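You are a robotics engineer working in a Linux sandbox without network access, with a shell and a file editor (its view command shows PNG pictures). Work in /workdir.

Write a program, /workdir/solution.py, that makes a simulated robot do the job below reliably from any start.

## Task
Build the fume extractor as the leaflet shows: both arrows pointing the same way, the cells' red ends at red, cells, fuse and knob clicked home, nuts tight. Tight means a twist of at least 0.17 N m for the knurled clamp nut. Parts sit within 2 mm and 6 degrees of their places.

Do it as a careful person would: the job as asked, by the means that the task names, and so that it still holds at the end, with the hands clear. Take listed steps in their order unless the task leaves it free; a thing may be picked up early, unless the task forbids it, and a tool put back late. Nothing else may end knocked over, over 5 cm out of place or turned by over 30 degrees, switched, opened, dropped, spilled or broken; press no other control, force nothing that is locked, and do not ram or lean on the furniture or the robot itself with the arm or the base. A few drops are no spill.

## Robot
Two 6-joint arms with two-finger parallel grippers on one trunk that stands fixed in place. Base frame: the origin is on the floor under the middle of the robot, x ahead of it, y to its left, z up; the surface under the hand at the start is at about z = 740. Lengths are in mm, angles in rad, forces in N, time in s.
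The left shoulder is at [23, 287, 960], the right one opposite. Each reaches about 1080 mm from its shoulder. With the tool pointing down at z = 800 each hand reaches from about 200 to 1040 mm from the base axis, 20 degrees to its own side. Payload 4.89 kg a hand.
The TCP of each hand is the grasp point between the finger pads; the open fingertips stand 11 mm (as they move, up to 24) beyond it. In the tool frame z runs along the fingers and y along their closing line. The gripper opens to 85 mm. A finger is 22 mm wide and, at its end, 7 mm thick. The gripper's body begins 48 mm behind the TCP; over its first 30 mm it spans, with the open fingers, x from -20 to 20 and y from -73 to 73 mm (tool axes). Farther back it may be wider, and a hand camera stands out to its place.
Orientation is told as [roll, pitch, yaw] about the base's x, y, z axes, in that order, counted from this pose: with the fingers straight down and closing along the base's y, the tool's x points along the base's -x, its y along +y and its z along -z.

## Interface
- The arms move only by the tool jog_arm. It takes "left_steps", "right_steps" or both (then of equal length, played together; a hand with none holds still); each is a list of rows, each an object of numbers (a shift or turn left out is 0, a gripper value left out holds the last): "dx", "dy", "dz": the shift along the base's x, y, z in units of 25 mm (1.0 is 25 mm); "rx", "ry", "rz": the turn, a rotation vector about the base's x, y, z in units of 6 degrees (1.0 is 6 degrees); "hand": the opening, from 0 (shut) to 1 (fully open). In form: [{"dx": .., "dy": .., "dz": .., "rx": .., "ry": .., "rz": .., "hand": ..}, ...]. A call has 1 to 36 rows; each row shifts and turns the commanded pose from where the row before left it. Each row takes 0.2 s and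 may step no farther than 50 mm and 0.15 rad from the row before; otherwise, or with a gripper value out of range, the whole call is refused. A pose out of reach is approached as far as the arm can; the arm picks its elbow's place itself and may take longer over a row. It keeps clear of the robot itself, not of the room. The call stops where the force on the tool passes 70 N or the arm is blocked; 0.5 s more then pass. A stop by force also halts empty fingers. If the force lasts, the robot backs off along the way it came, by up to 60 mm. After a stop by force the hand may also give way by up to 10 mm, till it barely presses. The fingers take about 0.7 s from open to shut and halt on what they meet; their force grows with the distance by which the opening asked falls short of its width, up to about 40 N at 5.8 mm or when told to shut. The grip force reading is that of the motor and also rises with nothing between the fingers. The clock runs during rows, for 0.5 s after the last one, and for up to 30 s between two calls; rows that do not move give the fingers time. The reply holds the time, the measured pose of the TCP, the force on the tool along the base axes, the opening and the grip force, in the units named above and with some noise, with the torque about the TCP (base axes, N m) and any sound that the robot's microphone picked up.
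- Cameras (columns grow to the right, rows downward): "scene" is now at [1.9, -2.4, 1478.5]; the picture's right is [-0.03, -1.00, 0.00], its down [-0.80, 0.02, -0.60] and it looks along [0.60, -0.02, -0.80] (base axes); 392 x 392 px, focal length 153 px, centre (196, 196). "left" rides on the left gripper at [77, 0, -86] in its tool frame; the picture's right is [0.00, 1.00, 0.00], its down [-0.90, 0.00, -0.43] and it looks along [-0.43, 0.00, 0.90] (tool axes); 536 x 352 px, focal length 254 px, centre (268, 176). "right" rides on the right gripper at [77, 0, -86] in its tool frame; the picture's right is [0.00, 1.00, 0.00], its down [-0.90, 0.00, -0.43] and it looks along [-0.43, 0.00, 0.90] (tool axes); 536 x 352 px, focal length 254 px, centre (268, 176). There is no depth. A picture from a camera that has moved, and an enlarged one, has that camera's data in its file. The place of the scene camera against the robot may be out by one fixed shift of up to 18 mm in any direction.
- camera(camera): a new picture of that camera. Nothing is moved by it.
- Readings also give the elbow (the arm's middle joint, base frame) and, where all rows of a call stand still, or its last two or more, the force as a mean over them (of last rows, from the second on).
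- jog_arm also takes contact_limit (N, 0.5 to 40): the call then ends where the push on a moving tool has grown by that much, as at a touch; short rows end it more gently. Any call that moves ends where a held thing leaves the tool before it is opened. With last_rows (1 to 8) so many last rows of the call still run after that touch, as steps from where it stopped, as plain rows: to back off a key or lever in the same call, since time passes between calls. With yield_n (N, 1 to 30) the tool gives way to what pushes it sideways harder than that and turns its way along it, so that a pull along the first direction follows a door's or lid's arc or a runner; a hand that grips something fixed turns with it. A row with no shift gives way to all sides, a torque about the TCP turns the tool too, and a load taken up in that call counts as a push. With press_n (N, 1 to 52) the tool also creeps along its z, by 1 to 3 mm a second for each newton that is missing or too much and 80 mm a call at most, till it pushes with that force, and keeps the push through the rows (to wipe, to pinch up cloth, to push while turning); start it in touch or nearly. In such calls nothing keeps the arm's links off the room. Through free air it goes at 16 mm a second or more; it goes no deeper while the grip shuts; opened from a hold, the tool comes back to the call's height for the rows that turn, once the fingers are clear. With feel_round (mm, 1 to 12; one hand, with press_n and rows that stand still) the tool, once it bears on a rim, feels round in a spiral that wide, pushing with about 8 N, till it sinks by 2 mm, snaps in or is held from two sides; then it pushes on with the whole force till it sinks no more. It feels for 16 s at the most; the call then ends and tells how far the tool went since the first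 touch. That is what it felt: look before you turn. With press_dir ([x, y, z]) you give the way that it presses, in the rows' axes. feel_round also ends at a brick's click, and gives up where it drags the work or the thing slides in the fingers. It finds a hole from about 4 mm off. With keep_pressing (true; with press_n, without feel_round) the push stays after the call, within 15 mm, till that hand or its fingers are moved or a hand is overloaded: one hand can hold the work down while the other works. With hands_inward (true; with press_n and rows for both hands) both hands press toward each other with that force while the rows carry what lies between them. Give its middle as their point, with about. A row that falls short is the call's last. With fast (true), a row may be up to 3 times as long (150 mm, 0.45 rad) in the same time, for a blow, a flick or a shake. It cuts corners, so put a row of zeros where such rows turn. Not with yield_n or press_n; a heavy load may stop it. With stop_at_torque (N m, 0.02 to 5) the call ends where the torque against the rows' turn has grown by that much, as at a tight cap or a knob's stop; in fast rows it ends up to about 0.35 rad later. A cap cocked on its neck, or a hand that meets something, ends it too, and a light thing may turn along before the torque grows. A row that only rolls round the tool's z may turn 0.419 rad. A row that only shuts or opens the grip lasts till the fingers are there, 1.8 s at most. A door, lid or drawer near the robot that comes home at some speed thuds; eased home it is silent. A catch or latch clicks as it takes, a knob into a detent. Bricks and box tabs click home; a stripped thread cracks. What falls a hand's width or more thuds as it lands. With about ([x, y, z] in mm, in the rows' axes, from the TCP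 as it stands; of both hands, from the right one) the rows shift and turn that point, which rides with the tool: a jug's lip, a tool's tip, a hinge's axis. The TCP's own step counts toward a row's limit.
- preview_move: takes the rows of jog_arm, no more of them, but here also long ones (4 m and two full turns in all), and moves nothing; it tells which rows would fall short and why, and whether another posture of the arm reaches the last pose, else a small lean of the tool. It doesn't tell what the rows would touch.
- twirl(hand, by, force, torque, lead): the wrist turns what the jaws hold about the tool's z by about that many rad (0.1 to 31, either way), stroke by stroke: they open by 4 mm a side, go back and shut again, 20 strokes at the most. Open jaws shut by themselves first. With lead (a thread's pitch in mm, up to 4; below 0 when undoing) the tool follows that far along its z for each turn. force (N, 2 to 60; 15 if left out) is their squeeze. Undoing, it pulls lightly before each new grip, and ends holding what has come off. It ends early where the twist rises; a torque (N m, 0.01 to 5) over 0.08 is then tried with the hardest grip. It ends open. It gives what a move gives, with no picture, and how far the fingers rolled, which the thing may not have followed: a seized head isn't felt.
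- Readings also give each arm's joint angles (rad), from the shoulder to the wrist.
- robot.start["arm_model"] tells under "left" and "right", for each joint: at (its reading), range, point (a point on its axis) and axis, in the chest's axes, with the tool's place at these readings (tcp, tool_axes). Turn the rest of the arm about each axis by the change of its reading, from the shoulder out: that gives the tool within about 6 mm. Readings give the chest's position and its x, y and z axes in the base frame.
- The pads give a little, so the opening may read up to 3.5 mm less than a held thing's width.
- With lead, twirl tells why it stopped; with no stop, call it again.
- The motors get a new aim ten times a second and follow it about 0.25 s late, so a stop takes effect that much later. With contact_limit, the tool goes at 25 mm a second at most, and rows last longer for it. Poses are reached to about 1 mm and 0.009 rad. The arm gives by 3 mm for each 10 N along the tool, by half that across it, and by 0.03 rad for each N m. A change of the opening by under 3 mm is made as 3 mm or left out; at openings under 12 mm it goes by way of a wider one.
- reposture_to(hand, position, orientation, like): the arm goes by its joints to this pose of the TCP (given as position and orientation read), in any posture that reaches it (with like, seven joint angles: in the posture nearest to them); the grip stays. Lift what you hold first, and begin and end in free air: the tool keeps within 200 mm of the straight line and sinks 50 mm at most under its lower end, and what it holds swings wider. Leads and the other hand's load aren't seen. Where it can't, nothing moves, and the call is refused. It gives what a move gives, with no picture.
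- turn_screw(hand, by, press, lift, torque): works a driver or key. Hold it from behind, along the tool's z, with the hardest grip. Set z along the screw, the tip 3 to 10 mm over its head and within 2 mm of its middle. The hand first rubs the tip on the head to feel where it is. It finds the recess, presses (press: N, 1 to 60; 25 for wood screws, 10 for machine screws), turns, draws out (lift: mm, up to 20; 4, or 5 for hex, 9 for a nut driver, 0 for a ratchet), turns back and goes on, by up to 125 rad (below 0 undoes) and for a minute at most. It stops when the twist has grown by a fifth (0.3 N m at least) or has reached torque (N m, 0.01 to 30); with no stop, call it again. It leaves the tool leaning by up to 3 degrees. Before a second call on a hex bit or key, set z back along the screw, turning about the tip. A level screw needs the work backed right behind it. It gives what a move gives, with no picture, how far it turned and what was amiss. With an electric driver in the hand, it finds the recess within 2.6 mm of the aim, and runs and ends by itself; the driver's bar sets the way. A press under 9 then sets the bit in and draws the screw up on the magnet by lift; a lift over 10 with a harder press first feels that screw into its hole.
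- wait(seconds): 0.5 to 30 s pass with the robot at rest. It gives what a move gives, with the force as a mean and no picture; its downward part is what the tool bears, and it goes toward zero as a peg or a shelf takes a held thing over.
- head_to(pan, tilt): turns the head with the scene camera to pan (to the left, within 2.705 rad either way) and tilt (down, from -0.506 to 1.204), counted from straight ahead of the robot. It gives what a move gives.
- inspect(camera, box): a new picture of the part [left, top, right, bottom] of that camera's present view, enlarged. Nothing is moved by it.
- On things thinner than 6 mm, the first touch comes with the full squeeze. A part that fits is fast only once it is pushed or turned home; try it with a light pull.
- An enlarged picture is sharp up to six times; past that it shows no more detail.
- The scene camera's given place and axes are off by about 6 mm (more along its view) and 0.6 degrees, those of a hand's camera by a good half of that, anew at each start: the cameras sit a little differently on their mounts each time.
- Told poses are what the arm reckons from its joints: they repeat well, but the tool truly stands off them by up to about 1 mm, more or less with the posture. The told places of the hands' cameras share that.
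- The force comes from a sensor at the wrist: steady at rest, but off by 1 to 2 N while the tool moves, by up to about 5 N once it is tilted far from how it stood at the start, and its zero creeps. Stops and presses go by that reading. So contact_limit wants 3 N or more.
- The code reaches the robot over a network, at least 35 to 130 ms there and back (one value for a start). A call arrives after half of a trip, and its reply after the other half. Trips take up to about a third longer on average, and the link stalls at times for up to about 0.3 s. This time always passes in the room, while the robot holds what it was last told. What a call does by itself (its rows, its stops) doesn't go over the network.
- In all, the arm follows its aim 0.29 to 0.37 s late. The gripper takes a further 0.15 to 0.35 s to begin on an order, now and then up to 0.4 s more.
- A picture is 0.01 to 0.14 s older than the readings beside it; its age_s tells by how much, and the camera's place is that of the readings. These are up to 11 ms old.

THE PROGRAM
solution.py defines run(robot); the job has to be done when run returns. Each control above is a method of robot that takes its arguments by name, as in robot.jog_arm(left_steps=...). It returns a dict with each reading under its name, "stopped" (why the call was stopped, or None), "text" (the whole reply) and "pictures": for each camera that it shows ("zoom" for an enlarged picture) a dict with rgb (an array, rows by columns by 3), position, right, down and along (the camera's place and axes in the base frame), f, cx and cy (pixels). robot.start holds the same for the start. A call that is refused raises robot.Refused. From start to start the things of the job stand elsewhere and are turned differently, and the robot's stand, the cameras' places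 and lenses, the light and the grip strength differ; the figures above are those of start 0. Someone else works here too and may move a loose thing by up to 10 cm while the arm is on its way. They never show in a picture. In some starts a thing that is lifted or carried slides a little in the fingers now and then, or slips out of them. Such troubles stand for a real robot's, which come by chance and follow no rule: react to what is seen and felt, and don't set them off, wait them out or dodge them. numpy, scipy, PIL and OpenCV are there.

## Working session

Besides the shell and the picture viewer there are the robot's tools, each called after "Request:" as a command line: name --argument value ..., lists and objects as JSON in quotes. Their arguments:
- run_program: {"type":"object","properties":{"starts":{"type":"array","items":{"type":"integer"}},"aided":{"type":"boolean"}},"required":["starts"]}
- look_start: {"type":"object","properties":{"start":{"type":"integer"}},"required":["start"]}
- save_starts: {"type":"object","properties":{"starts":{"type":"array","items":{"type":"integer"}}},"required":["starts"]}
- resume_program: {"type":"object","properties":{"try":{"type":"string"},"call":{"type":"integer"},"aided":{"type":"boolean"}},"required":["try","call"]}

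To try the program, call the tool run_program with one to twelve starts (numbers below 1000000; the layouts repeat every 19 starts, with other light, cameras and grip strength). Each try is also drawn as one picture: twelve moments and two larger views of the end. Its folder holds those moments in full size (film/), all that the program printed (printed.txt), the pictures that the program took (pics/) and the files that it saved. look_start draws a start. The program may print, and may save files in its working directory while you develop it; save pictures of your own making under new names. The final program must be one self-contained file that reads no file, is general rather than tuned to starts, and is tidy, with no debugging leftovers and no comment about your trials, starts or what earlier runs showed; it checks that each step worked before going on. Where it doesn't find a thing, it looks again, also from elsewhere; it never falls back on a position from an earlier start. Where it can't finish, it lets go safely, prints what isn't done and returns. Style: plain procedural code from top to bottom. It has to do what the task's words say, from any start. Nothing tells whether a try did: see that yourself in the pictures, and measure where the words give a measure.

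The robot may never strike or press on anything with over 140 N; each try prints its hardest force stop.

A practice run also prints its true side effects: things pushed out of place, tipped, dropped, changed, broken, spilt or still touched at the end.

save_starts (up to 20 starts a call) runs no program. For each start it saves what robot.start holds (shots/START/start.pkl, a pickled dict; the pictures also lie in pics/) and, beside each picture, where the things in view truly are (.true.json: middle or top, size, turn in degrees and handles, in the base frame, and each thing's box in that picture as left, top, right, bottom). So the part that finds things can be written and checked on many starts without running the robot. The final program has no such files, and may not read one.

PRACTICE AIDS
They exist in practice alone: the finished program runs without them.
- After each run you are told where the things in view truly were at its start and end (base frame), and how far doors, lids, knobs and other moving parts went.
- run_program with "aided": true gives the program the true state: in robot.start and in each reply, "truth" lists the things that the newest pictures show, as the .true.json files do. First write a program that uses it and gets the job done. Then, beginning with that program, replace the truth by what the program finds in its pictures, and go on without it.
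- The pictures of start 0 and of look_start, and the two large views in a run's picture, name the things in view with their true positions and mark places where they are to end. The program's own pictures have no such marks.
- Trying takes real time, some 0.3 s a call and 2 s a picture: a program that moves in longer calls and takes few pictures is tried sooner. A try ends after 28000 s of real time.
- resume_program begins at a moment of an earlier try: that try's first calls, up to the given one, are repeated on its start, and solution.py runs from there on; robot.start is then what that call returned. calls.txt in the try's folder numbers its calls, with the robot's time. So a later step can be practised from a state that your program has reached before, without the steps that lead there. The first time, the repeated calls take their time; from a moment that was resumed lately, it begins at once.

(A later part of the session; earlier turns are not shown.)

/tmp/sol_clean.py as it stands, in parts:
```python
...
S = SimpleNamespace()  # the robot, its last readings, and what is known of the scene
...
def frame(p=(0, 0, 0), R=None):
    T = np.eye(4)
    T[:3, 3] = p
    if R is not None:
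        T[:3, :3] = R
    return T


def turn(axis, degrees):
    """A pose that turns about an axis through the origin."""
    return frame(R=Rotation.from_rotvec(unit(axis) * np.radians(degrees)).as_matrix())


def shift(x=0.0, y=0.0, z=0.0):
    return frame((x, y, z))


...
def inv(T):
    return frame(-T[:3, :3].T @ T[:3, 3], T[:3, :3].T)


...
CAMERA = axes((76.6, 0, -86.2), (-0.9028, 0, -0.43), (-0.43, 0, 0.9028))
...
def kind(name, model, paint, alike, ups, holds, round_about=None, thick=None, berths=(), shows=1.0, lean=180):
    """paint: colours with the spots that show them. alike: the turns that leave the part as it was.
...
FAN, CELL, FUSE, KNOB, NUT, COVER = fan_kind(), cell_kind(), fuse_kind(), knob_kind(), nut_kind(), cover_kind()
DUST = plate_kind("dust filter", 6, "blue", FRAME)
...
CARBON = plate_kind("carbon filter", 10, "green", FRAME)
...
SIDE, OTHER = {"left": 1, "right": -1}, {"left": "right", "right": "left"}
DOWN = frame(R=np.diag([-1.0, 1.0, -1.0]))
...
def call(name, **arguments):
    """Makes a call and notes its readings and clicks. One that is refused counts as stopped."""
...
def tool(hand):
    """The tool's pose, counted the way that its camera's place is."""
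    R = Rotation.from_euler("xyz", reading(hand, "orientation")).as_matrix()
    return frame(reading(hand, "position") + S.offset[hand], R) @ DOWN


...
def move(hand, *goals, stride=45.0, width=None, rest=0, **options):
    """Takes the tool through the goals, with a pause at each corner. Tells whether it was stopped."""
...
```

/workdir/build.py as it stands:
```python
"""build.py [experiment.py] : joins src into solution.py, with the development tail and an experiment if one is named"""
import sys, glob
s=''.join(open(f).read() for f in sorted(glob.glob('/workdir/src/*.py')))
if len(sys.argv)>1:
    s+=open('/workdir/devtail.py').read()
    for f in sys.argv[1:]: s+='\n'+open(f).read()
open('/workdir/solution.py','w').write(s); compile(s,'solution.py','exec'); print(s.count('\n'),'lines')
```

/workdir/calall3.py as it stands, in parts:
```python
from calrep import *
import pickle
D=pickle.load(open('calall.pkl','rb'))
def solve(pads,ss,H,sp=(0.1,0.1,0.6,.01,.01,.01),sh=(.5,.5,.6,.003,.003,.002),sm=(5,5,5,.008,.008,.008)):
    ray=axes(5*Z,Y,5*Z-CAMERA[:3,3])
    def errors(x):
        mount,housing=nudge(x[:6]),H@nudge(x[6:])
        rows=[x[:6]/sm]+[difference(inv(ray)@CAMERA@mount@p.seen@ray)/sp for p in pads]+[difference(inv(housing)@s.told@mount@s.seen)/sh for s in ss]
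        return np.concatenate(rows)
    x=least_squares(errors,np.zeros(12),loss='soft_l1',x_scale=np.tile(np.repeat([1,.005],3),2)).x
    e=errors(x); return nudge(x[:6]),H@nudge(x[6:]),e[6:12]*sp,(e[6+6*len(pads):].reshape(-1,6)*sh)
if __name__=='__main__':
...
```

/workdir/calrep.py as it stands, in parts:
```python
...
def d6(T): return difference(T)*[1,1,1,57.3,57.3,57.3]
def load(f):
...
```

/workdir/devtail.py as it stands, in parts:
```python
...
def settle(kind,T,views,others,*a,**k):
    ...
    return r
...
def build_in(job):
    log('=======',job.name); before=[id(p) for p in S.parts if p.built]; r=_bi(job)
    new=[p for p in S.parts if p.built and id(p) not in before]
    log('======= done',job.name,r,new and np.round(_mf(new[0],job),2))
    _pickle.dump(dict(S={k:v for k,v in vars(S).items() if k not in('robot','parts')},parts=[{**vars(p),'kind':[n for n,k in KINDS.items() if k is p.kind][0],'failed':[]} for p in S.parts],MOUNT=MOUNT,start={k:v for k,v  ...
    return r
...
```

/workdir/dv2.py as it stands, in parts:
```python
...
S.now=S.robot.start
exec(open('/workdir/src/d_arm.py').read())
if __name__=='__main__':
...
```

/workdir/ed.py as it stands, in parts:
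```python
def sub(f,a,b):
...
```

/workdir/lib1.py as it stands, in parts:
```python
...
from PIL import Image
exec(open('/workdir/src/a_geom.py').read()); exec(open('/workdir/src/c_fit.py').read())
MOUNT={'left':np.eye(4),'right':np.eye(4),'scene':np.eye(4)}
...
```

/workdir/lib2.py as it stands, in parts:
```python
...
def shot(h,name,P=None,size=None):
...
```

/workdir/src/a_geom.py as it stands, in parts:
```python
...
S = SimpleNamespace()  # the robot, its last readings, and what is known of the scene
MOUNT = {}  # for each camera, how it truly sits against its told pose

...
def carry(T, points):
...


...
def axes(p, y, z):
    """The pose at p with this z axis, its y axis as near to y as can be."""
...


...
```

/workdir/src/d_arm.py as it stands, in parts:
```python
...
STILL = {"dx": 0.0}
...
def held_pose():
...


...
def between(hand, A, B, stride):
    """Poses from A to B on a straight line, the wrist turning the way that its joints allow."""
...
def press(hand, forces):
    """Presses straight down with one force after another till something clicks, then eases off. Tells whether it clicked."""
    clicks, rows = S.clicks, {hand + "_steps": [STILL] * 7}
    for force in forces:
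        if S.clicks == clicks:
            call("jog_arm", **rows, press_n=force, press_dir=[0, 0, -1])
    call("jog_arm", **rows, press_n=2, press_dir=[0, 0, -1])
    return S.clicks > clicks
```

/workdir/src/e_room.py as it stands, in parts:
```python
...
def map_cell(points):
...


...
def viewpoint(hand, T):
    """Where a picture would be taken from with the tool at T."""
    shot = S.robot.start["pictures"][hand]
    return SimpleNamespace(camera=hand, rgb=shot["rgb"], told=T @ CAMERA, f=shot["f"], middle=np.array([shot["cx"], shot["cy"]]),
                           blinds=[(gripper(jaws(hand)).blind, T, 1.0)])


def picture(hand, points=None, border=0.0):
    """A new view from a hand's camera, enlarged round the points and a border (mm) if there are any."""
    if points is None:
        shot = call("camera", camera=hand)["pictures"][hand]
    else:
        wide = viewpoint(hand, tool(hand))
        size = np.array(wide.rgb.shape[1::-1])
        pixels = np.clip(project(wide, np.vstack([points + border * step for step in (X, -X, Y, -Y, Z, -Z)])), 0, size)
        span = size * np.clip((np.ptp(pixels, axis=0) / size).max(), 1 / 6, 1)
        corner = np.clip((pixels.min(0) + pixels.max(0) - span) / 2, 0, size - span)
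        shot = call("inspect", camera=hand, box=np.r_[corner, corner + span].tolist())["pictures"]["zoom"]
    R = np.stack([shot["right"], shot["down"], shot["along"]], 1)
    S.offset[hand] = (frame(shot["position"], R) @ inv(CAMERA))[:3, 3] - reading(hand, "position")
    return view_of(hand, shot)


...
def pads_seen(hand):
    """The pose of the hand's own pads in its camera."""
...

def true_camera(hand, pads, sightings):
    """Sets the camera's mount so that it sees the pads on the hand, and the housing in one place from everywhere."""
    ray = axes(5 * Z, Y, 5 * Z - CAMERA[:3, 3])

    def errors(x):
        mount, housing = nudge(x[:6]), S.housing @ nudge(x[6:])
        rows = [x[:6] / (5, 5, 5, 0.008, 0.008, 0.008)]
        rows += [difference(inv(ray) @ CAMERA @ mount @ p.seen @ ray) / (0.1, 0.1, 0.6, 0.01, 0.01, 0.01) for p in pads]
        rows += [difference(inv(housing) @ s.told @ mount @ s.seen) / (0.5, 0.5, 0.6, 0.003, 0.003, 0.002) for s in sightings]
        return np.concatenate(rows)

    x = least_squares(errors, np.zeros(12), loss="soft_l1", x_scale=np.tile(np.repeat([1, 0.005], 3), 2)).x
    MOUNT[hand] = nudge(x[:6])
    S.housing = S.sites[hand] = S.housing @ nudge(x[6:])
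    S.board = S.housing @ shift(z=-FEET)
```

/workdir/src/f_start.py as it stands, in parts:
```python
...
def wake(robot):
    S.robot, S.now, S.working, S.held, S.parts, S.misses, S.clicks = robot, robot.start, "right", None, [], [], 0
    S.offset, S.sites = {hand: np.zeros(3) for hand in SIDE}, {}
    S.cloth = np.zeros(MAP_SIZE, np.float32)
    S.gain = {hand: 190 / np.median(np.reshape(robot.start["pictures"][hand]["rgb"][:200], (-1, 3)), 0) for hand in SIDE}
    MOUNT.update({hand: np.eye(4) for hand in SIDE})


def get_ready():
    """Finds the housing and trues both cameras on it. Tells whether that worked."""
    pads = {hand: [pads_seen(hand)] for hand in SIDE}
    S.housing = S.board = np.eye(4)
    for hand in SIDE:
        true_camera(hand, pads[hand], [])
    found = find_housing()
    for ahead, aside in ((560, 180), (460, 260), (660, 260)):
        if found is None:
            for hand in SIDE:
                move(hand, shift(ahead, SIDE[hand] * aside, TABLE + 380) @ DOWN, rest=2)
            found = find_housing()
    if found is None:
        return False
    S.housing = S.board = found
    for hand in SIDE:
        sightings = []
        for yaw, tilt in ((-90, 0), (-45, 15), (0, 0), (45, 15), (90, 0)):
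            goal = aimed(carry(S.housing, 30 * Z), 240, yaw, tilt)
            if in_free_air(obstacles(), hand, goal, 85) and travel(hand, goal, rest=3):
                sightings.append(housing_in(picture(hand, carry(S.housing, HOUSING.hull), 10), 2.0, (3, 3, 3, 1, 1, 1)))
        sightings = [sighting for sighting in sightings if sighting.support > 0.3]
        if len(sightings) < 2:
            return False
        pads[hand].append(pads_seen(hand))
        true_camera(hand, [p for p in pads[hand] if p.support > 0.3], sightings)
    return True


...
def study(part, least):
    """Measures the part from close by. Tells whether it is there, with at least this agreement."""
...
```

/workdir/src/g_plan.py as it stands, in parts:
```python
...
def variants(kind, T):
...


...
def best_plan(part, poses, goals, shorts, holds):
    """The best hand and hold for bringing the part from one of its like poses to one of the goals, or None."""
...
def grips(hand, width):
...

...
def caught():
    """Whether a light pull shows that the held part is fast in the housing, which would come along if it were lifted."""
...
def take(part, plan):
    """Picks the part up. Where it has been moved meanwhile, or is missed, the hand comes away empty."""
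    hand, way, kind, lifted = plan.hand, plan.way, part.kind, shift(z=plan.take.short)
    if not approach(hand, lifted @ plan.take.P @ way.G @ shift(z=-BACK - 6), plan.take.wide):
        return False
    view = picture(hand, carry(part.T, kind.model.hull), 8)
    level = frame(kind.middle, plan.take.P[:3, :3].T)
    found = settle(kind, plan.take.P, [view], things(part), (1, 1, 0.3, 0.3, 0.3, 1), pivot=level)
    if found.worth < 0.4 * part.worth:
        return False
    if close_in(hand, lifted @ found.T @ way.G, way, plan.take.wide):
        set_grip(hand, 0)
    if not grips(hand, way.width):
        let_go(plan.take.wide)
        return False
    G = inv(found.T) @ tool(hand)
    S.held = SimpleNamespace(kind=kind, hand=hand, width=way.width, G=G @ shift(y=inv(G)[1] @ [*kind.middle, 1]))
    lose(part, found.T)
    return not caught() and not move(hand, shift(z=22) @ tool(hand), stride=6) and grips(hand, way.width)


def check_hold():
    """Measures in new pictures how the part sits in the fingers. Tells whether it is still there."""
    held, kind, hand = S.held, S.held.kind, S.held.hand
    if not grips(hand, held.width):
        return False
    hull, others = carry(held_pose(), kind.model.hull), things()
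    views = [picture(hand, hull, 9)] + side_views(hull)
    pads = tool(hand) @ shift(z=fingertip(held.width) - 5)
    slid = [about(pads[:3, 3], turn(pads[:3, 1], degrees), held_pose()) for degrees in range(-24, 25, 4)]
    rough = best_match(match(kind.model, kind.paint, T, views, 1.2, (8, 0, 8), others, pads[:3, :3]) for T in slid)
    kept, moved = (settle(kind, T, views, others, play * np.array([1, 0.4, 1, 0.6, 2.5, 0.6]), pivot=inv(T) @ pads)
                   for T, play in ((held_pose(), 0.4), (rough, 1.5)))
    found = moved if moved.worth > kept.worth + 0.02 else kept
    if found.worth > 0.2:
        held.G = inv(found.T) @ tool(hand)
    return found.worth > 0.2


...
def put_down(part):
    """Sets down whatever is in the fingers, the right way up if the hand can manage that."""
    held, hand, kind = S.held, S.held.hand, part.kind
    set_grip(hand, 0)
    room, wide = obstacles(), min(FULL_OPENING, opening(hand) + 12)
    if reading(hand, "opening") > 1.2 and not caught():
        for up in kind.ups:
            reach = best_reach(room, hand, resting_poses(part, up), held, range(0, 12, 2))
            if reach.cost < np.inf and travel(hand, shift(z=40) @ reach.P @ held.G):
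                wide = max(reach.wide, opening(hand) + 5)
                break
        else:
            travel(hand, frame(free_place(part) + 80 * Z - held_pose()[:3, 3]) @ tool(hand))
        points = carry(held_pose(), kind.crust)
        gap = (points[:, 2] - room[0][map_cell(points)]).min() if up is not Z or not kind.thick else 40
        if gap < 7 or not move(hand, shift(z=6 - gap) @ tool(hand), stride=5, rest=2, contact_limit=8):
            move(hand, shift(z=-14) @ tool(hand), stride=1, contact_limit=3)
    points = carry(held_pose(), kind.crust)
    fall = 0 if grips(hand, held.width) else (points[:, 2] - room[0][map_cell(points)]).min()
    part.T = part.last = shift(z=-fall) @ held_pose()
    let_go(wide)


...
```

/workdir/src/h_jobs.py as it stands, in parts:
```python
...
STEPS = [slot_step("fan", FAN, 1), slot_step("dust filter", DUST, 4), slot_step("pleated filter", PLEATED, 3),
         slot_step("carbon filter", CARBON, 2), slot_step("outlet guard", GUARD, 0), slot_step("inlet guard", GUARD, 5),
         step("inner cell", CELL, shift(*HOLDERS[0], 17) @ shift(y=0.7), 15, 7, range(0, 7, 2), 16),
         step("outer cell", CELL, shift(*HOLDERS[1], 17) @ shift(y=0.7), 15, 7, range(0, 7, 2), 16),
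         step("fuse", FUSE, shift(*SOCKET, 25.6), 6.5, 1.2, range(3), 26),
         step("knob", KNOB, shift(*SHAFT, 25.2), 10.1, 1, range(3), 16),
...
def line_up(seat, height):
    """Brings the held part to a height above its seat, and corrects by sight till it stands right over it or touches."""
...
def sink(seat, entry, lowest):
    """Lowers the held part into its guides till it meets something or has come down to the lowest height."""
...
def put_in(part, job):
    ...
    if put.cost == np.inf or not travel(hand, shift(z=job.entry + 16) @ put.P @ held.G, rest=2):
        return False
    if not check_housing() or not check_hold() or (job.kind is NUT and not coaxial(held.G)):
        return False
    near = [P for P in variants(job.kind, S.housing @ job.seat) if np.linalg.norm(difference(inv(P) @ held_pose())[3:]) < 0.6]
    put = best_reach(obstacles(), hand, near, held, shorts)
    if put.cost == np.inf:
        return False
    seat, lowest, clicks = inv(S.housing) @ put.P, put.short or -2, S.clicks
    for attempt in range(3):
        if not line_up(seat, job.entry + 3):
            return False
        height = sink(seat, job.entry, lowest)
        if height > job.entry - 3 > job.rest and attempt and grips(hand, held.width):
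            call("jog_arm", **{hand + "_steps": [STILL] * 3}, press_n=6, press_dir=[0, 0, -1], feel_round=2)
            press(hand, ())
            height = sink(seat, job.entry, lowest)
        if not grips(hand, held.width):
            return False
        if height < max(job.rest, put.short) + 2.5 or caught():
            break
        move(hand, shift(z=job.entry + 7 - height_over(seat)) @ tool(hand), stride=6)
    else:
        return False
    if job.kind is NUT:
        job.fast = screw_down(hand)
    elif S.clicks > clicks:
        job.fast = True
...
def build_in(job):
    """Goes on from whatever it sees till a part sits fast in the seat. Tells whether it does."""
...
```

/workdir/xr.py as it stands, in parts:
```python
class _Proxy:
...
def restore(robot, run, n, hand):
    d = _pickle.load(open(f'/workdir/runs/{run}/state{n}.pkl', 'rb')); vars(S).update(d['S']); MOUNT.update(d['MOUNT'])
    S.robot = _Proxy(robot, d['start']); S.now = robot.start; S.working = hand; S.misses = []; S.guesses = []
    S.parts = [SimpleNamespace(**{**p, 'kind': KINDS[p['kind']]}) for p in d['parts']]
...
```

```bash
cd /workdir; cat > calall4.py <<'E'
from calall3 import *
for run in ('029_start84','017_start40','022_start48','029_start85','029_start82'):
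    st=pickle.load(open(f'runs/{run}/state1.pkl','rb'))['S'] ; d=pickle.load(open(f'runs/{run}/state1.pkl','rb'))['start']
    for h in SIDE:
        p=d['pictures'][h]; T=frame(d[h+'_position'],Rotation.from_euler('xyz',d[h+'_orientation']).as_matrix())@DOWN
        C=frame(p['position'],np.stack([p['right'],p['down'],p['along']],1))
        print(run,h,'f',p['f'],'told cam vs CAMERA',d6(inv(T@CAMERA)@C), 'offset',st['offset'][h])
    pads,ss,H,M=D[run,'left']
    m,Hn,ep,es=solve(pads,ss,H,sp=(.1,.1,.1,.01,.01,.01)); print(d6(m),Hn[:3,3]); print(es*[1,1,1,57.3,57.3,57.3],[round(s.support,2) for s in ss])
E
python3 calall4.py
```

```text
029_start84 left f 253.6 told cam vs CAMERA [ 0.3  -2.47 -0.62 -0.05  0.01  0.01] offset [-0.6   2.33 -1.24]
029_start84 right f 253.6 told cam vs CAMERA [ 0.51 -0.94  0.04 -0.03  0.08  0.12] offset [-0.42  0.43 -0.33]
[-0.9   3.35 -0.54 -0.65  0.13  0.  ] [672.3  -54.33 750.42]
[[ 0.48  1.28  0.17 -0.33  0.06  0.  ]
 [-0.34  0.55 -0.67 -0.17 -0.01 -0.  ]
 [-0.48  0.01 -0.01  0.01 -0.2  -0.03]
 [-0.07 -0.86 -0.09  0.17  0.03  0.01]
 [ 0.5  -0.74  0.49  0.28  0.06  0.02]] [0.71, 0.59, 0.69, 0.62, 0.68]
017_start40 left f 253.6 told cam vs CAMERA [-0.6  -0.23 -0.28  0.01  0.03 -0.03] offset [-0.48 -0.4   0.22]
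017_start40 right f 253.6 told cam vs CAMERA [-0.7  -0.36  0.05 -0.01  0.01 -0.02] offset [-0.29 -0.78 -0.47]
[ 2.57 -1.45  1.38  0.28  0.08  0.16] [672.82  -5.39 752.56]
[[-0.09 -0.11  0.16 -0.02 -0.09  0.02]
 [ 0.06  0.   -0.4  -0.02  0.08 -0.02]
 [ 0.1   0.06 -0.12  0.04 -0.    0.01]
 [-0.02 -0.11  0.1  -0.06  0.08 -0.  ]
 [-0.04  0.15  0.21  0.06 -0.07 -0.01]] [0.75, 0.64, 0.72, 0.66, 0.73]
022_start48 left f 253.6 told cam vs CAMERA [-0.16 -2.6  -0.51 -0.    0.02  0.04] offset [-0.82  0.6  -1.19]
022_start48 right f 253.6 told cam vs CAMERA [-0.3  -0.81 -0.39 -0.02  0.04  0.02] offset [-0.51  0.19 -0.42]
[ 0.08  3.54  0.48 -0.47  0.13  0.03] [670.84  95.17 750.35]
[[ 0.26  0.74  0.27 -0.28  0.03  0.04]
 [-0.2   0.34 -0.51 -0.15 -0.    0.02]
 [-0.48  0.15 -0.    0.   -0.11 -0.02]
 [ 0.03 -0.61 -0.03  0.15  0.04 -0.02]
 [ 0.32 -1.09  0.18  0.28  0.02 -0.01]] [0.77, 0.68, 0.75, 0.69, 0.77]
029_start85 left f 253.6 told cam vs CAMERA [ 0.   -0.55 -0.71 -0.03  0.   -0.05] offset [-0.73 -0.04  0.02]
029_start85 right f 253.6 told cam vs CAMERA [-0.06 -0.95 -0.34 -0.01 -0.   -0.12] offset [-1.08 -0.08 -0.53]
[-0.58 -1.4   4.44  0.18 -0.37 -0.09] [672.57  -4.85 751.59]
[[ 0.11 -0.1   0.31  0.01 -0.08  0.04]
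 [ 0.05 -0.06 -0.12 -0.03  0.09 -0.01]
 [ 0.    0.02 -0.05  0.02 -0.03  0.02]
 [ 0.    0.1   0.1  -0.08  0.09 -0.04]
 [-0.17  0.04 -0.22  0.06 -0.06 -0.01]] [0.74, 0.63, 0.72, 0.66, 0.74]
029_start82 left f 253.6 told cam vs CAMERA [-0.2  -0.91 -0.65 -0.11 -0.04 -0.06] offset [-0.58  0.06  0.57]
029_start82 right f 253.6 told cam vs CAMERA [-0.4  -1.08 -0.52 -0.05 -0.02 -0.08] offset [-0.61 -0.26 -0.46]
[-2.24 -4.57  2.21 -0.22 -0.14  0.05] [622.65  44.63 751.63]
[[ 0.   -0.11 -0.   -0.05 -0.12  0.02]
 [ 0.05  0.14 -0.05 -0.01  0.09 -0.01]
 [-0.03 -0.02 -0.09  0.03  0.02 -0.  ]
 [-0.13 -0.12 -0.03 -0.01  0.07 -0.03]
 [ 0.11  0.11  0.18  0.04 -0.07  0.02]] [0.77, 0.66, 0.75, 0.68, 0.76]
```

```bash
cd /workdir; cat > x7.py <<'E'
def run(robot):
    S.robot, S.now, S.held, S.working, S.clicks = robot, robot.start, None, 'left', 0
    S.offset = {h: np.zeros(3) for h in SIDE}
    st = _pickle.load(open('/workdir/runs/029_start84/state1.pkl', 'rb'))['start']; S.robot = _Proxy(robot, st)
    for hand in SIDE:
        for x, y, z, yaw, tilt, w in ((600,200,1050,0,0,85),(600,200,1050,0,0,10),(600,200,1050,90,0,85),(600,200,1050,-90,0,85),(600,200,1050,0,40,85),(600,200,1050,150,0,85),(750,200,950,0,0,85),(450,250,950,0,0,85),(450,250,950,90,0,85)):
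            move(hand, shift(x, SIDE[hand]*y, z) @ turn(Z, yaw) @ turn(Y, -tilt) @ DOWN, rest=4, width=w)
            out = []
            for k in range(2):
                r = call('camera', camera=hand); p = r['pictures'][hand]
                C = frame(p['position'], np.stack([p['right'], p['down'], p['along']], 1)); T = tool(hand)
                d = (C @ inv(CAMERA))[:3, 3] - T[:3, 3]
                out.append(f"world {d} tool {d @ T[:3,:3]} rot {d6(inv(T @ CAMERA) @ C)[3:]} {'left_position' in r}")
            print(hand[0], (x, y, z, yaw, tilt, w), *out[:2], sep=' | ')
        move(hand, shift(500, SIDE[hand]*300, 1080) @ DOWN)
E
python3 build.py xr.py x7.py
```

```text
1910 lines
```

Request:
resume_program --try "029_start84" --call 2

```text
start 84: the program ran to its end; ended at 79 s after 56 calls; force stops 0; side effects: none; picture: runs/030_start84/film.png
truly, at the start (base frame, mm): wire guard middle [593.0, 105.0, 780.0], turned 0.0 degrees; dust filter middle [695.0, 105.0, 780.0], turned 0.0 degrees; pleated filter middle [785.0, 105.0, 780.0], turned 0.0 degrees; carbon filter middle [549.0, 105.0, 780.0], turned 0.0 degrees; fan insert middle [643.0, 105.0, 780.0], turned 0.0 degrees; wire guard middle [739.0, 105.0, 780.0], turned 0.0 degrees; duct cover middle [739.0, -215.0, 771.0], turned 0.0 degrees; lithium cell middle [636.0, -215.0, 763.0], turned -90.0 degrees; lithium cell middle [596.0, -215.0, 763.0], turned -90.0 degrees; knurled clamp nut middle [550.0, -320.0, 748.0], turned 16.0 degrees; flat fuse middle [530.0, -92.0, 752.0], turned 92.0 degrees; speed control knob middle [500.0, -113.0, 748.0], turned -35.0 degrees; teal t-shirt middle [618.0, -629.0, 786.0], its own corners (two of the hem, then the upper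 outer ends) [[519.0, -586.0, 742.0], [551.0, -604.0, 741.0], [521.0, -668.0, 770.0], [521.0, -654.0, 744.0]], the middle of its top edge [676.0, -650.0, 818.0], 12% lying open; yellow towel middle [661.0, 331.0, 762.0], its own corners [[713.0, 443.0, 747.0], [617.0, 430.0, 741.0], [600.0, 373.0, 749.0], [739.0, 239.0, 741.0]], 20% lying open; extractor housing middle [673.0, -55.0, 787.0], turned -90.0 degrees; extractor kit board middle [671.0, -55.0, 752.0], turned -90.0 degrees
truly, at the end (base frame, mm): wire guard middle [593.0, 105.0, 780.0], turned 0.0 degrees; dust filter middle [695.0, 105.0, 780.0], turned 0.0 degrees; pleated filter middle [785.0, 105.0, 780.0], turned 0.0 degrees; carbon filter middle [549.0, 105.0, 780.0], turned 0.0 degrees; fan insert middle [643.0, 105.0, 780.0], turned 0.0 degrees; wire guard middle [739.0, 105.0, 780.0], turned 0.0 degrees; duct cover middle [739.0, -215.0, 771.0], turned 0.0 degrees; lithium cell middle [636.0, -215.0, 763.0], turned -90.0 degrees; knurled clamp nut middle [457.0, -220.0, 748.0], turned 129.0 degrees; lithium cell middle [596.0, -215.0, 763.0], turned -90.0 degrees; knurled clamp nut middle [550.0, -320.0, 748.0], turned 16.0 degrees; flat fuse middle [530.0, -92.0, 752.0], turned 92.0 degrees; speed control knob middle [500.0, -113.0, 748.0], turned -35.0 degrees; yellow towel middle [661.0, 331.0, 762.0], its own corners [[713.0, 443.0, 747.0], [617.0, 430.0, 741.0], [600.0, 373.0, 749.0], [739.0, 239.0, 741.0]], 20% lying open; extractor housing middle [673.0, -55.0, 787.0], turned -90.0 degrees
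50, 150, 0, 85) | world [ 1.43 -0.22 -0.54] tool [ 1.35 -0.53  0.54] rot [-0.02  0.04 -0.01] False | world [ 1.43 -0.22 -0.54] tool [ 1.35 -0.53  0.54] rot [-0.02  0.04 -0.01] False
l | (750, 200, 950, 0, 0, 85) | world [-2.31  0.54 -0.58] tool [2.31 0.54 0.59] rot [ 0.02 -0.    0.01] False | world [-2.31  0.54 -0.58] tool [2.31 0.54 0.58] rot [ 0.02 -0.    0.01] False
l | (450, 250, 950, 0, 0, 85) | world [-2.58  0.56 -0.67] tool [2.58 0.57 0.67] rot [-0.06 -0.    0.05] False | world [-2.57  0.56 -0.67] tool [2.56 0.57 0.67] rot [-0.07  0.    0.05] False
l | (450, 250, 950, 90, 0, 85) | world [-0.4  -1.42 -0.58] tool [1.42 0.39 0.57] rot [-0.1   0.01  0.05] False | world [-0.38 -1.42 -0.58] tool [1.42 0.38 0.57] rot [-0.1   0.    0.06] False
r | (600, 200, 1050, 0, 0, 85) | world [-0.77  0.38  0.  ] tool [ 0.77  0.38 -0.  ] rot [-0.04 -0.02  0.1 ] False | world [-0.77  0.38  0.  ] tool [ 0.77  0.38 -0.  ] rot [-0.04 -0.02  0.1 ] False
r | (600, 200, 1050, 0, 0, 10) | world [-0.8   0.8  -0.14] tool [0.8  0.8  0.14] rot [-0.08 -0.    0.07] False | world [-0.79  0.8  -0.15] tool [0.79 0.8  0.16] rot [-0.08 -0.    0.07] False
r | (600, 200, 1050, 90, 0, 85) | world [-0.35  0.66 -0.09] tool [-0.65  0.35  0.09] rot [-0.13  0.04  0.08] False | world [-0.35  0.66 -0.09] tool [-0.65  0.35  0.09] rot [-0.13  0.04  0.08] False
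r | (600, 200, 1050, -90, 0, 85) | world [-0.63  1.1  -0.09] tool [ 1.11 -0.63  0.09] rot [-0.04 -0.04  0.07] False | world [-0.63  1.1  -0.09] tool [ 1.11 -0.63  0.09] rot [-0.04 -0.04  0.07] False
r | (600, 200, 1050, 0, 40, 85) | world [-0.54  0.42 -0.38] tool [ 0.66  0.41 -0.06] rot [0.01 0.01 0.11] False | world [-0.54  0.42 -0.38] tool [ 0.66  0.41 -0.06] rot [0.01 0.01 0.11] False
r | (600, 200, 1050, 150, 0, 85) | world [-0.43  0.53 -0.39] tool [-0.64 -0.25  0.38] rot [-0.05 -0.03  0.08] False | world [-0.43  0.53 -0.39] tool [-0.63 -0.25  0.38] rot [-0.05 -0.02  0.08] False
r | (750, 200, 950, 0, 0, 85) | world [-0.83  0.4  -0.3 ] tool [0.83 0.4  0.3 ] rot [-0.02 -0.05  0.08] False | world [-0.82  0.4  -0.29] tool [0.82 0.4  0.3 ] rot [-0.03 -0.05  0.08] False
r | (450, 250, 950, 0, 0, 85) | world [-0.89  0.81 -0.2 ] tool [0.88 0.81 0.2 ] rot [0.04 0.04 0.04] False | world [-0.89  0.71 -0.2 ] tool [0.88 0.71 0.2 ] rot [0.04 0.04 0.04] False
r | (450, 250, 950, 90, 0, 85) | world [-0.33  0.52 -0.09] tool [-0.52  0.33  0.09] rot [-0.08 -0.05  0.02] False | world [-0.33  0.52 -0.09] tool [-0.52  0.33  0.09] rot [-0.08 -0.05  0.02] False
```

```bash
cd /workdir; cat > calall5.py <<'E'
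from calall3 import *
rows=[]
fs=[(f.split('/')[1],pickle.load(open(f,'rb'))) for f in sorted(glob.glob('shots/*/start.pkl'))]+[(f.split('/')[1],pickle.load(open(f,'rb'))['start']) for f in sorted(glob.glob('runs/0[12]*/state1.pkl'))]
for n,d in fs:
    o=[]
    for h in SIDE:
        p=d['pictures'][h]; T=frame(d[h+'_position'],Rotation.from_euler('xyz',d[h+'_orientation']).as_matrix())@DOWN
        C=frame(p['position'],np.stack([p['right'],p['down'],p['along']],1))
        o.append(d6(inv(T)@C@inv(CAMERA)))
    rows.append(np.r_[o[0],o[1]]); 
    if np.abs(rows[-1][[0,1,2,6,7,8]]).max()>1.3: print(n,rows[-1],d['left_position'],d['right_position'])
rows=np.array(rows); print(len(rows),rows.mean(0),rows.std(0),sep='\n')
E
python3 calall5.py
```

```text
022_start48 [ 2.56 -0.14  0.66 -0.03 -0.    0.02  0.87 -0.22 -0.02 -0.05 -0.02 -0.  ] [604.5, 358.1, 1039.3] [529.1, -185.2, 1021.3]
029_start84 [ 2.42  0.32  0.44 -0.01 -0.05  0.    0.78  0.6   0.4  -0.13 -0.03  0.07] [571.1, 203.2, 1107.6] [651.5, -371.6, 1039.6]
55
[ 0.38 -0.01 -0.19  0.02 -0.02 -0.    0.27  0.04  0.24  0.   -0.01  0.01]
[0.61 0.46 0.35 0.05 0.05 0.06 0.54 0.51 0.19 0.06 0.06 0.05]
```

```bash
cd /workdir; awk '/^\[ 756.5 c565\] >> survey/{p=1} p' runs/029_start84/log.txt | grep -v -E 'housing (left|right)|seek|>> study|<< study True|caught' | awk '/>> survey/{s=1} /<< survey/{s=0} !s' | sed -e 's/ M=\[[^]]*\]//' | cut -c1-170 | sed -n 28,110p; grep -v '^l | (600, 200, 1050, 0, 0' runs/030_start84/printed.txt | cut -c1-110 | head -5
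```

```text
[ 867.4 c642] recognise dust filter 2 w 0.75 sup 0.87 col 0.76 n 688 at [ -6.18 157.41  13.5 ] up [-0.01 -1.   -0.  ] 1.7s o254_r_dust_filter.jpg
[ 867.4 c642] plan dust filter 0.5s None
[ 867.4 c642] >> rearrange dust filter
[ 867.4 c642] plan dust filter 0.5s None
[ 867.4 c642] plan dust filter 0.4s None
[ 867.4 c642] plan dust filter 0.7s None
[ 867.4 c642] plan dust filter 0.1s cost 6.2 left hold 6/6 take 2.1 short 0 wide 72
[ 867.4 c642] >> take dust filter
[ 874.9 c643]    jog_arm 12  l p=[ -6.2 155.7  85.8] o=[-0.4  0.3  0. ] F=[-0.1, 0.2, 0.1] w=72.1 g=0.0 
[ 877.3 c644]    jog_arm 9 {'contact_limit': 10} l p=[ -5.9 154.9  52. ] o=[ 0.  -0.3  0. ] F=[0.1, 0.2, 0.5] w=72.1 g=0.1 
[ 877.3 c645] settle dust filter w 0.89 sup 0.89 col 1.00 n 344 moved [-0.77 -0.13 -0.13  0.04  0.02 -0.24] o255_dust_filter.jpg
[ 878.3 c646]    jog_arm 1  l p=[ -6.6 156.   45.5] o=[ 0.  -0.2  0. ] F=[0.1, 0.0, 0.5] w=72.1 g=0.1 
[ 880.3 c647]    jog_arm 7 {'contact_limit': 8} l p=[ -6.1 155.8  30.7] o=[ 0.  -0.2  0. ] F=[-0.5, 0.1, 0.4] w=72.1 g=0.1 
[ 884.0 c648]    jog_arm 15 {'contact_limit': 3} l p=[ -6.1 155.8  23.2] o=[ 0.  -0.3  0. ] F=[-0.2, -0.1, 0.6] w=72.1 g=0.0 
[ 885.0 c649]    jog_arm 2  l p=[ -6.1 155.8  26.8] o=[ 0.  -0.2  0. ] F=[-0.4, 0.2, -0.3] w=72.1 g=0.0 
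[ 887.0 c650]    jog_arm 1  l p=[ -6.  155.8  26.8] o=[ 0.  -0.2  0.3] F=[-0.4, 0.0, 0.1] w=59.8 g=36.6 
[ 888.4 c651]    jog_arm 4  l p=[ -6.3 156.4  49.3] o=[ 0.  -0.2  0.3] F=[0.0, 0.3, -1.2] w=59.8 g=36.8 
[ 888.4 c651] << take True
[ 888.4 c651] >> put_down dust filter
[ 889.2 c652]    jog_arm 1  l p=[ -6.3 156.4  49.2] o=[ 0.  -0.2  0.3] F=[-0.2, 0.3, -0.6] w=59.8 g=37.0 
[ 890.7 c653]    jog_arm 2  l p=[ -6.7 156.5 105.3] o=[ 0.  -0.2  0.3] F=[-0.5, -0.2, -0.7] w=59.8 g=36.7 
[ 892.5 c654]    jog_arm 6  l p=[-227.9   47.   105.9] o=[  0.   -0.5 -29.9] F=[0.3, -0.3, 0.1] w=59.8 g=37.4 
[ 893.8 c655]    jog_arm 3  l p=[-229.7   47.5   45.3] o=[  0.   -0.2 -29.8] F=[-0.6, -0.3, 0.5] w=59.8 g=37.0 
[ 896.2 c656]    jog_arm 9 {'contact_limit': 8} l p=[-228.8   47.5   12.6] o=[  0.   -0.2 -29.8] F=[-0.1, 0.6, 0.6] w=59.8 g=36.7 
[ 897.9 c657]    jog_arm 14 {'contact_limit': 3} l p=[-228.7   47.8    9.7] o=[  0.   -0.2 -29.8] F=[0.2, 0.6, 0.9] w=59.8 g=37.1 stopped in row 6 (left hand): the force 
[ 899.1 c658]    jog_arm 1  l p=[-228.8   47.8    9.7] o=[  0.   -0.2 -29.8] F=[0.1, 0.6, 0.8] w=72.4 g=0.1 
[ 900.1 c659]    jog_arm 2  l p=[-228.7   47.7   23.4] o=[  0.   -0.2 -29.8] F=[-0.2, 0.3, -0.7] w=72.4 g=0.0 
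[ 900.1 c659] << put_down None
[ 900.1 c659] << rearrange True
[ 901.3 c660]    jog_arm 1  l p=[-228.8   47.8   38.3] o=[  0.   -0.2 -29.8] F=[-0.7, 0.2, -0.7] w=72.4 g=0.0 
[ 903.3 c661]    jog_arm 7  l p=[-258.    48.4  104.7] o=[  0.  -14.9   0.1] F=[0.4, -0.6, 0.0] w=72.4 g=0.0 
[ 907.0 c663]    jog_arm 14  l p=[-228.6   77.2  103.9] o=[ -0.1 -15.3 -90. ] F=[-0.4, 0.4, 0.6] w=72.4 g=0.1 
[ 907.0 c664] settle dust filter w 0.09 sup 0.48 col 0.19 n 776 moved [-0.06  1.43 -0.18  0.05 -0.47 -5.16] o256_dust_filter.jpg
[ 907.0 c664] recognise dust filter 2 w 0.48 sup 0.77 col 0.53 n 776 at [-228.88   50.67   -9.89] up [-0.01 -1.    0.01] 0.4s o257_r_dust_filter.jpg
[ 907.0 c664] recognise dust filter 2 w 0.48 sup 0.77 col 0.53 n 776 at [-228.87   50.67   -9.89] up [-0.01 -1.    0.01] 1.5s o258_r_dust_filter.jpg
[ 907.0 c664] recognise dust filter 2 w 0.66 sup 0.78 col 0.82 n 776 at [-228.87   50.67   -9.89] up [ 0.01 -1.   -0.01] 6.2s o259_r_dust_filter.jpg
[ 918.7 c665]    jog_arm 14  l p=[-256.8   47.5   97.9] o=[ -0.1 -15.    0.2] F=[0.2, 0.2, -0.2] w=72.4 g=0.1 
[ 922.3 c667]    jog_arm 14  l p=[-228.6   78.3   96.7] o=[  0.3 -14.9 -90.2] F=[-0.7, 0.4, 0.4] w=72.4 g=0.0 
[ 922.3 c668] settle dust filter w 0.75 sup 0.82 col 0.88 n 776 moved [ 0.16 -0.33  0.    0.12 -0.05  0.11] o260_dust_filter.jpg
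[ 922.3 c668] recognise dust filter 2 w 0.75 sup 0.82 col 0.88 n 776 at [-229.01   50.74   -9.56] up [ 0.01 -1.   -0.  ] 0.3s o261_r_dust_filter.jpg
[ 922.3 c668] recognise dust filter 2 w 0.75 sup 0.82 col 0.88 n 776 at [-229.01   50.74   -9.56] up [ 0.01 -1.   -0.  ] 1.6s o262_r_dust_filter.jpg
[ 922.3 c668] plan dust filter 0.2s None
[ 922.3 c668] >> rearrange dust filter
[ 922.3 c668] plan dust filter 0.1s None
[ 922.3 c668] plan dust filter 0.1s None
[ 922.3 c668] plan dust filter 0.2s None
[ 922.3 c668] plan dust filter 0.2s None
[ 922.3 c668] >> shove dust filter
[ 922.3 c668] << shove False
[ 922.3 c668] << rearrange False
[ 962.3 c718] << survey None
[ 976.9 c719]    jog_arm 12  l p=[-256.1   47.4  100.3] o=[ -0.1 -14.6  -0.2] F=[0.4, -0.4, 0.0] w=85.0 g=0.1 
[ 980.5 c721]    jog_arm 14  l p=[-227.5   77.7  101.3] o=[  0.2 -15.1 -90. ] F=[-0.9, 0.7, 0.1] w=85.0 g=0.1 
[ 980.5 c722] settle dust filter w 0.34 sup 0.54 col 0.64 n 776 moved [-2.85  3.46  0.06 -0.39  0.14 -0.17] o292_dust_filter.jpg
[ 980.5 c722] recognise dust filter 2 w 0.74 sup 0.81 col 0.88 n 776 at [-229.1    50.71   -9.84] up [ 0.01 -1.   -0.  ] 0.3s o293_r_dust_filter.jpg
[ 980.5 c722] recognise dust filter 2 w 0.74 sup 0.81 col 0.88 n 776 at [-229.1    50.71   -9.84] up [ 0.01 -1.   -0.  ] 1.4s o294_r_dust_filter.jpg
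[ 980.5 c722] plan dust filter 0.2s None
[ 980.5 c722] >> rearrange dust filter
[ 980.5 c722] plan dust filter 0.1s None
[ 980.5 c722] plan dust filter 0.2s None
[ 980.5 c722] plan dust filter 0.2s None
[ 980.5 c722] plan dust filter 0.2s None
[ 980.5 c722] >> shove dust filter
[ 980.5 c722] << shove False
[ 980.5 c722] << rearrange False
[1019.2 c767] << survey None
[1028.0 c768]    jog_arm 12  l p=[-256.5   48.6  100.4] o=[  0.  -15.4  -0.1] F=[0.3, 0.0, 0.4] w=85.0 g=0.1 
[1031.7 c770]    jog_arm 14  l p=[-227.3   76.8  100.3] o=[ -0.1 -15.  -90. ] F=[-0.8, 0.5, 0.3] w=85.0 g=0.1 
[1031.7 c771] settle dust filter w 0.34 sup 0.59 col 0.58 n 776 moved [-2.92  3.27  0.08  0.19  0.32 -0.37] o320_dust_filter.jpg
[1031.7 c771] recognise dust filter 2 w 0.81 sup 0.88 col 0.87 n 776 at [-228.95   50.71   -9.57] up [ 0. -1. -0.] 0.4s o321_r_dust_filter.jpg
[1031.7 c771] recognise dust filter 2 w 0.81 sup 0.88 col 0.87 n 776 at [-228.95   50.71   -9.56] up [ 0. -1. -0.] 1.5s o322_r_dust_filter.jpg
[1031.7 c771] plan dust filter 0.2s None
[1031.7 c771] >> rearrange dust filter
[1031.7 c771] plan dust filter 0.2s None
[1031.7 c771] plan dust filter 0.2s None
[1031.7 c771] plan dust filter 0.2s None
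[1031.7 c771] plan dust filter 0.2s None
[1031.7 c771] >> shove dust filter
[1031.7 c771] << shove False
[1031.7 c771] << rearrange False
[1098.0 c831] << survey None
[1105.2 c832]    jog_arm 8  l p=[-256.3   48.6  100.8] o=[ -0.3 -14.8   0.1] F=[0.7, 0.2, 0.2] w=85.0 g=0.0 
[1109.0 c834]    jog_arm 14  l p=[-227.7   76.5   99.1] o=[  0.  -14.9 -89.8] F=[-0.2, 0.7, 0.4] w=85.0 g=0.1 
l | (600, 200, 1050, 90, 0, 85) | world [-0.52 -1.65 -0.47] tool [1.65 0.51 0.47] rot [-0.1  -0.04 -0.02] Fals
l | (600, 200, 1050, -90, 0, 85) | world [-0.69  2.47 -0.69] tool [ 2.47 -0.68  0.68] rot [ 0.03  0.   -0.02] 
l | (600, 200, 1050, 0, 40, 85) | world [-1.35  0.74 -1.6 ] tool [2.07 0.73 0.36] rot [ 0.04 -0.03  0.01] Fals
l | (600, 200, 1050, 150, 0, 85) | world [ 1.43 -0.22 -0.54] tool [ 1.35 -0.53  0.54] rot [-0.02  0.04 -0.01] 
l | (750, 200, 950, 0, 0, 85) | world [-2.31  0.54 -0.58] tool [2.31 0.54 0.59] rot [ 0.02 -0.    0.01] False 
```

```bash
cd /workdir; grep -n 'CAMERA' src/*.py | cut -c1-170; python3 - <<'E'
exec(open('/workdir/ed.py').read())
sub('a_geom.py','MOUNT = {}  # for each camera, how it truly sits against its told pose','PLACE, MOUNT = {}, {}  # for each camera, its told pose on the tool, and how it truly sits against that')
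sub('e_room.py','told=T @ CAMERA, f=shot["f"], middle=np.array([shot["cx"], shot["cy"]]),\n                           blinds=','told=T @ PLACE[hand], f=shot["f"],\n                           middle=np.array([shot["cx"], shot["cy"]]), blinds=')
sub('e_room.py','(frame(shot["position"], R) @ inv(CAMERA))','(frame(shot["position"], R) @ inv(PLACE[hand]))')
sub('e_room.py','inv(ray) @ CAMERA @ mount @ p.seen @ ray) / (0.1, 0.1, 0.6, 0.01, 0.01, 0.01) for p in pads]','inv(ray) @ PLACE[hand] @ mount @ p.seen @ ray) / (0.1, 0.1, 0.4, 0.01, 0.01, 0.01) for p in pads]')
sub('e_room.py','def true_camera(hand, pads, sightings):','''def place_camera(hand, offsets):
    """Sets the camera's told place on the tool: of its offsets from the tool's readings, the share that turned with the tool."""
    A = np.vstack([np.c_[T[:3, :3], np.eye(3)] for T, _ in offsets] + [0.3 * np.eye(6)])
    b = np.concatenate([offset for _, offset in offsets] + [np.zeros(6)])
    PLACE[hand] = frame(np.linalg.solve(A.T @ A, A.T @ b)[:3]) @ PLACE[hand]


def true_camera(hand, pads, sightings):''')
sub('f_start.py','    MOUNT.update({hand: np.eye(4) for hand in SIDE})','    for hand in SIDE:\n        PLACE[hand], MOUNT[hand] = CAMERA, np.eye(4)')
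sub('f_start.py','        sightings = []\n','        sightings, offsets = [], []\n')
sub('f_start.py','2.0, (3, 3, 3, 1, 1, 1)))\n','2.0, (3, 3, 3, 1, 1, 1)))\n                offsets.append((tool(hand), S.offset[hand]))\n')
sub('f_start.py','        pads[hand].append(pads_seen(hand))\n','        place_camera(hand, offsets)\n        pads[hand].append(pads_seen(hand))\n')
# take, hold
sub('g_plan.py','    if found.worth < 0.4 * part.worth:\n','    if found.worth < 0.4 * part.worth and (found.support < 0.45 or found.count < 60):\n')
sub('g_plan.py','    G = inv(found.T) @ tool(hand)\n    S.held','    G = inv(found.T) @ tool(hand)\n    if way.width == kind.thick:  # a plate squeezed by its faces lies flat on the pads\n        G = axes(G[:3, 3], way.G[:3, 1], G[:3, 2] * (1, 0, 1))\n    S.held')
sub('g_plan.py','''    kept, moved = (settle(kind, T, views, others, play * np.array([1, 0.4, 1, 0.6, 2.5, 0.6]), pivot=inv(T) @ pads)
''','''    skew = 0.01 if held.width == kind.thick else 0.6
    kept, moved = (settle(kind, T, views, others, play * np.array([1, 0.4, 1, skew, 2.5, skew]), pivot=inv(T) @ pads)
''')
sub('d_arm.py','    return S.clicks > clicks\n','''    return S.clicks > clicks


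def feel_round(hand, width):
    """Rubs the held part round on what it has met till it sinks in, then eases off."""
    call("jog_arm", **{hand + "_steps": [STILL] * 3}, press_n=6, press_dir=[0, 0, -1], feel_round=width)
    press(hand, ())
''')
sub('g_plan.py','''        points = carry(held_pose(), kind.crust)
        gap = (points[:, 2] - room[0][map_cell(points)]).min() if up is not Z or not kind.thick else 40
''','''        points, in_the_rack = carry(held_pose(), kind.crust), up is Z and kind.thick
        gap = 40 if in_the_rack else (points[:, 2] - room[0][map_cell(points)]).min()
''')
sub('g_plan.py','''            move(hand, shift(z=-14) @ tool(hand), stride=1, contact_limit=3)
''','''            move(hand, shift(z=-14) @ tool(hand), stride=1, contact_limit=3)
        if in_the_rack and carry(inv(S.board) @ held_pose(), kind.crust)[:, 2].min() > 6 and grips(hand, held.width):
            feel_round(hand, 3)
''')
between('h_jobs.py','    seat, lowest, clicks = ','        if not grips(hand, held.width):\n            return False\n        if height <','''    seat, lowest, clicks = inv(S.housing) @ put.P, put.short or -2, S.clicks
    enough = max(job.rest, put.short) + 2.5
    for attempt in range(3):
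        if not line_up(seat, job.entry + 3):
            return False
        height = sink(seat, job.entry, lowest)
        if height > enough and attempt and job.kind is not NUT and grips(hand, held.width):
            feel_round(hand, 2)
            height = sink(seat, job.entry, lowest)
''')
sub('h_jobs.py','if height < max(job.rest, put.short) + 2.5 or caught():','if height < enough or caught():')
E
python3 build.py; python3 unused.py; sed -i 's/MOUNT=MOUNT,start=/MOUNT=MOUNT,PLACE=PLACE,start=/' devtail.py; sed -i "s/MOUNT.update(d\['MOUNT'\])/MOUNT.update(d['MOUNT']); PLACE.update(d.get('PLACE', {h: CAMERA for h in SIDE}))/" xr.py; grep -c PLACE devtail.py xr.py
cat > x7.py <<'E'
def run(robot):
    st = _pickle.load(open('/workdir/runs/029_start84/state1.pkl', 'rb'))
    restore(robot, '029_start84', 1, 'left'); _N.most = 3
    for p in S.parts: p.failed = []
    job = STEPS[1]
    part = [p for p in S.parts if p.kind is DUST][0]
    global take
    _take = take
    def take(part, plan):      # a wrong yaw in the hold, to see whether feeling round gets the plate in
        r = _take(part, plan)
        if S.held is not None: S.held.G = S.held.G @ turn(Z, BAD[0])
        return r
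    try:
        BAD[0] = 1.3; print(build_in(job))
        BAD[0] = -1.3; print(build_in(STEPS[2]))
        BAD[0] = 0
        part = [p for p in S.parts if p.kind is CARBON][0]; study(part, 0.5)
        plan = best_plan(part, variants(CARBON, part.T), variants(CARBON, S.housing @ STEPS[3].seat), STEPS[3].shorts, CARBON.holds)
        take(part, plan); S.board = shift(x=1.8) @ S.board; put_down(part); S.board = shift(x=-1.8) @ S.board
        BAD[0] = 2; print(build_in(STEPS[3]))
    finally: print('t', round(S.now['time']), 'cpu', round(_time.process_time()), 'notes', ' '.join(_N.notes))
BAD = [0]
E
python3 build.py xr.py x7.py
```

```text
src/ba_parts.py:60:CAMERA = axes((76.6, 0, -86.2), (-0.9028, 0, -0.43), (-0.43, 0, 0.9028))
src/e_room.py:127:    return SimpleNamespace(camera=hand, rgb=shot["rgb"], told=T @ CAMERA, f=shot["f"], middle=np.array([shot["cx"], shot["cy"]]),
src/e_room.py:143:    S.offset[hand] = (frame(shot["position"], R) @ inv(CAMERA))[:3, 3] - reading(hand, "position")
src/e_room.py:150:    return frame(point - carry(T @ CAMERA, (0, -0.07 * distance, distance))) @ T
src/e_room.py:227:    ray = axes(5 * Z, Y, 5 * Z - CAMERA[:3, 3])
src/e_room.py:232:        rows += [difference(inv(ray) @ CAMERA @ mount @ p.seen @ ray) / (0.1, 0.1, 0.6, 0.01, 0.01, 0.01) for p in pads]
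1809 lines
unused []
dups []
long lines []
[]
devtail.py:1
xr.py:1
1938 lines
```

Request:
resume_program --try "029_start84" --call 113

```text
start 84: the program crashed; ended at 1495 s after 511 calls; force stops 0; side effects: none; picture: runs/031_start84/film.png
truly, at the start (base frame, mm): wire guard middle [593.0, 105.0, 780.0], turned 0.0 degrees; dust filter middle [695.0, 105.0, 780.0], turned 0.0 degrees; pleated filter middle [785.0, 105.0, 780.0], turned 0.0 degrees; carbon filter middle [549.0, 105.0, 780.0], turned 0.0 degrees; fan insert middle [643.0, 105.0, 780.0], turned 0.0 degrees; wire guard middle [739.0, 105.0, 780.0], turned 0.0 degrees; duct cover middle [739.0, -215.0, 771.0], turned 0.0 degrees; lithium cell middle [636.0, -215.0, 763.0], turned -90.0 degrees; lithium cell middle [596.0, -215.0, 763.0], turned -90.0 degrees; knurled clamp nut middle [550.0, -320.0, 748.0], turned 16.0 degrees; flat fuse middle [530.0, -92.0, 752.0], turned 92.0 degrees; speed control knob middle [500.0, -113.0, 748.0], turned -35.0 degrees; teal t-shirt middle [618.0, -629.0, 786.0], its own corners (two of the hem, then the upper outer ends) [[519.0, -586.0, 742.0], [551.0, -604.0, 741.0], [521.0, -668.0, 770.0], [521.0, -654.0, 744.0]], the middle of its top edge [676.0, -650.0, 818.0], 12% lying open; yellow towel middle [661.0, 331.0, 762.0], its own corners [[713.0, 443.0, 747.0], [617.0, 430.0, 741.0], [600.0, 373.0, 749.0], [739.0, 239.0, 741.0]], 20% lying open; extractor housing middle [673.0, -55.0, 787.0], turned -90.0 degrees; extractor kit board middle [671.0, -55.0, 752.0], turned -90.0 degrees
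truly, at the end (base frame, mm): wire guard middle [593.0, 105.0, 780.0], turned 0.0 degrees; dust filter middle [705.0, -10.0, 785.0], turned 89.0 degrees; pleated filter middle [785.0, 105.0, 780.0], turned 0.0 degrees; carbon filter middle [549.0, 105.0, 780.0], turned 0.0 degrees; fan insert middle [705.0, -91.0, 785.0], turned -90.0 degrees; wire guard middle [739.0, 105.0, 780.0], turned 0.0 degrees; duct cover middle [739.0, -215.0, 771.0], turned 0.0 degrees; lithium cell middle [636.0, -215.0, 763.0], turned -90.0 degrees; lithium cell middle [596.0, -215.0, 763.0], turned -90.0 degrees; knurled clamp nut middle [550.0, -320.0, 748.0], turned 16.0 degrees; flat fuse middle [530.0, -92.0, 752.0], turned 92.0 degrees; speed control knob middle [500.0, -113.0, 748.0], turned -35.0 degrees; extractor housing middle [673.0, -55.0, 787.0], turned -90.0 degrees; extractor kit board middle [671.0, -55.0, 752.0], turned -90.0 degrees; extractor leaflet middle [936.0, -55.0, 873.0], turned -90.0 degrees; yellow towel middle [661.0, 331.0, 762.0], its own corners [[713.0, 443.0, 747.0], [617.0, 430.0, 741.0], [600.0, 373.0, 749.0], [739.0, 239.0, 741.0]], 20% lying open
True
t 1495 cpu 918 notes study(pleated filter) study(pleated filter) study(pleated filter) study(pleated filter) study(pleated filter) survey(pleated filter) study(pleated filter) study(pleated filter) study(pleated filter) study(pleated filter) survey(pleated filter) study(pleated filter) study(pleated filter) study(pleated filter) study(pleated filter) survey(pleated filter) study(pleated filter) study(pleated filter) study(pleated filter) study(pleated filter) survey(pleated filter)
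Traceback (most recent call last):
  File "solution.py", line 1931, in run
    BAD[0] = -1.3; print(build_in(STEPS[2]))
                         ~~~~~~~~^^^^^^^^^^
  File "solution.py", line 1891, in build_in
    log('=======',job.name); before=[id(p) for p in S.parts if p.built]; r=_bi(job)
                                                                           ~~~^^^^^
  File "solution.py", line 1778, in build_in
    survey(job.kind)
    ~~~~~~^^^^^^^^^^
  File "solution.py", line 1883, in g
    if name=='survey' and sum(n.startswith('survey') for n in _N.notes)>getattr(_N,'most',6): raise SystemError('too many surveys')
                                                                                              ^^^^^^^^^^^^^^^^^^^^^^^^^^^^^^^^^^^^^
SystemError: too many surveys
```

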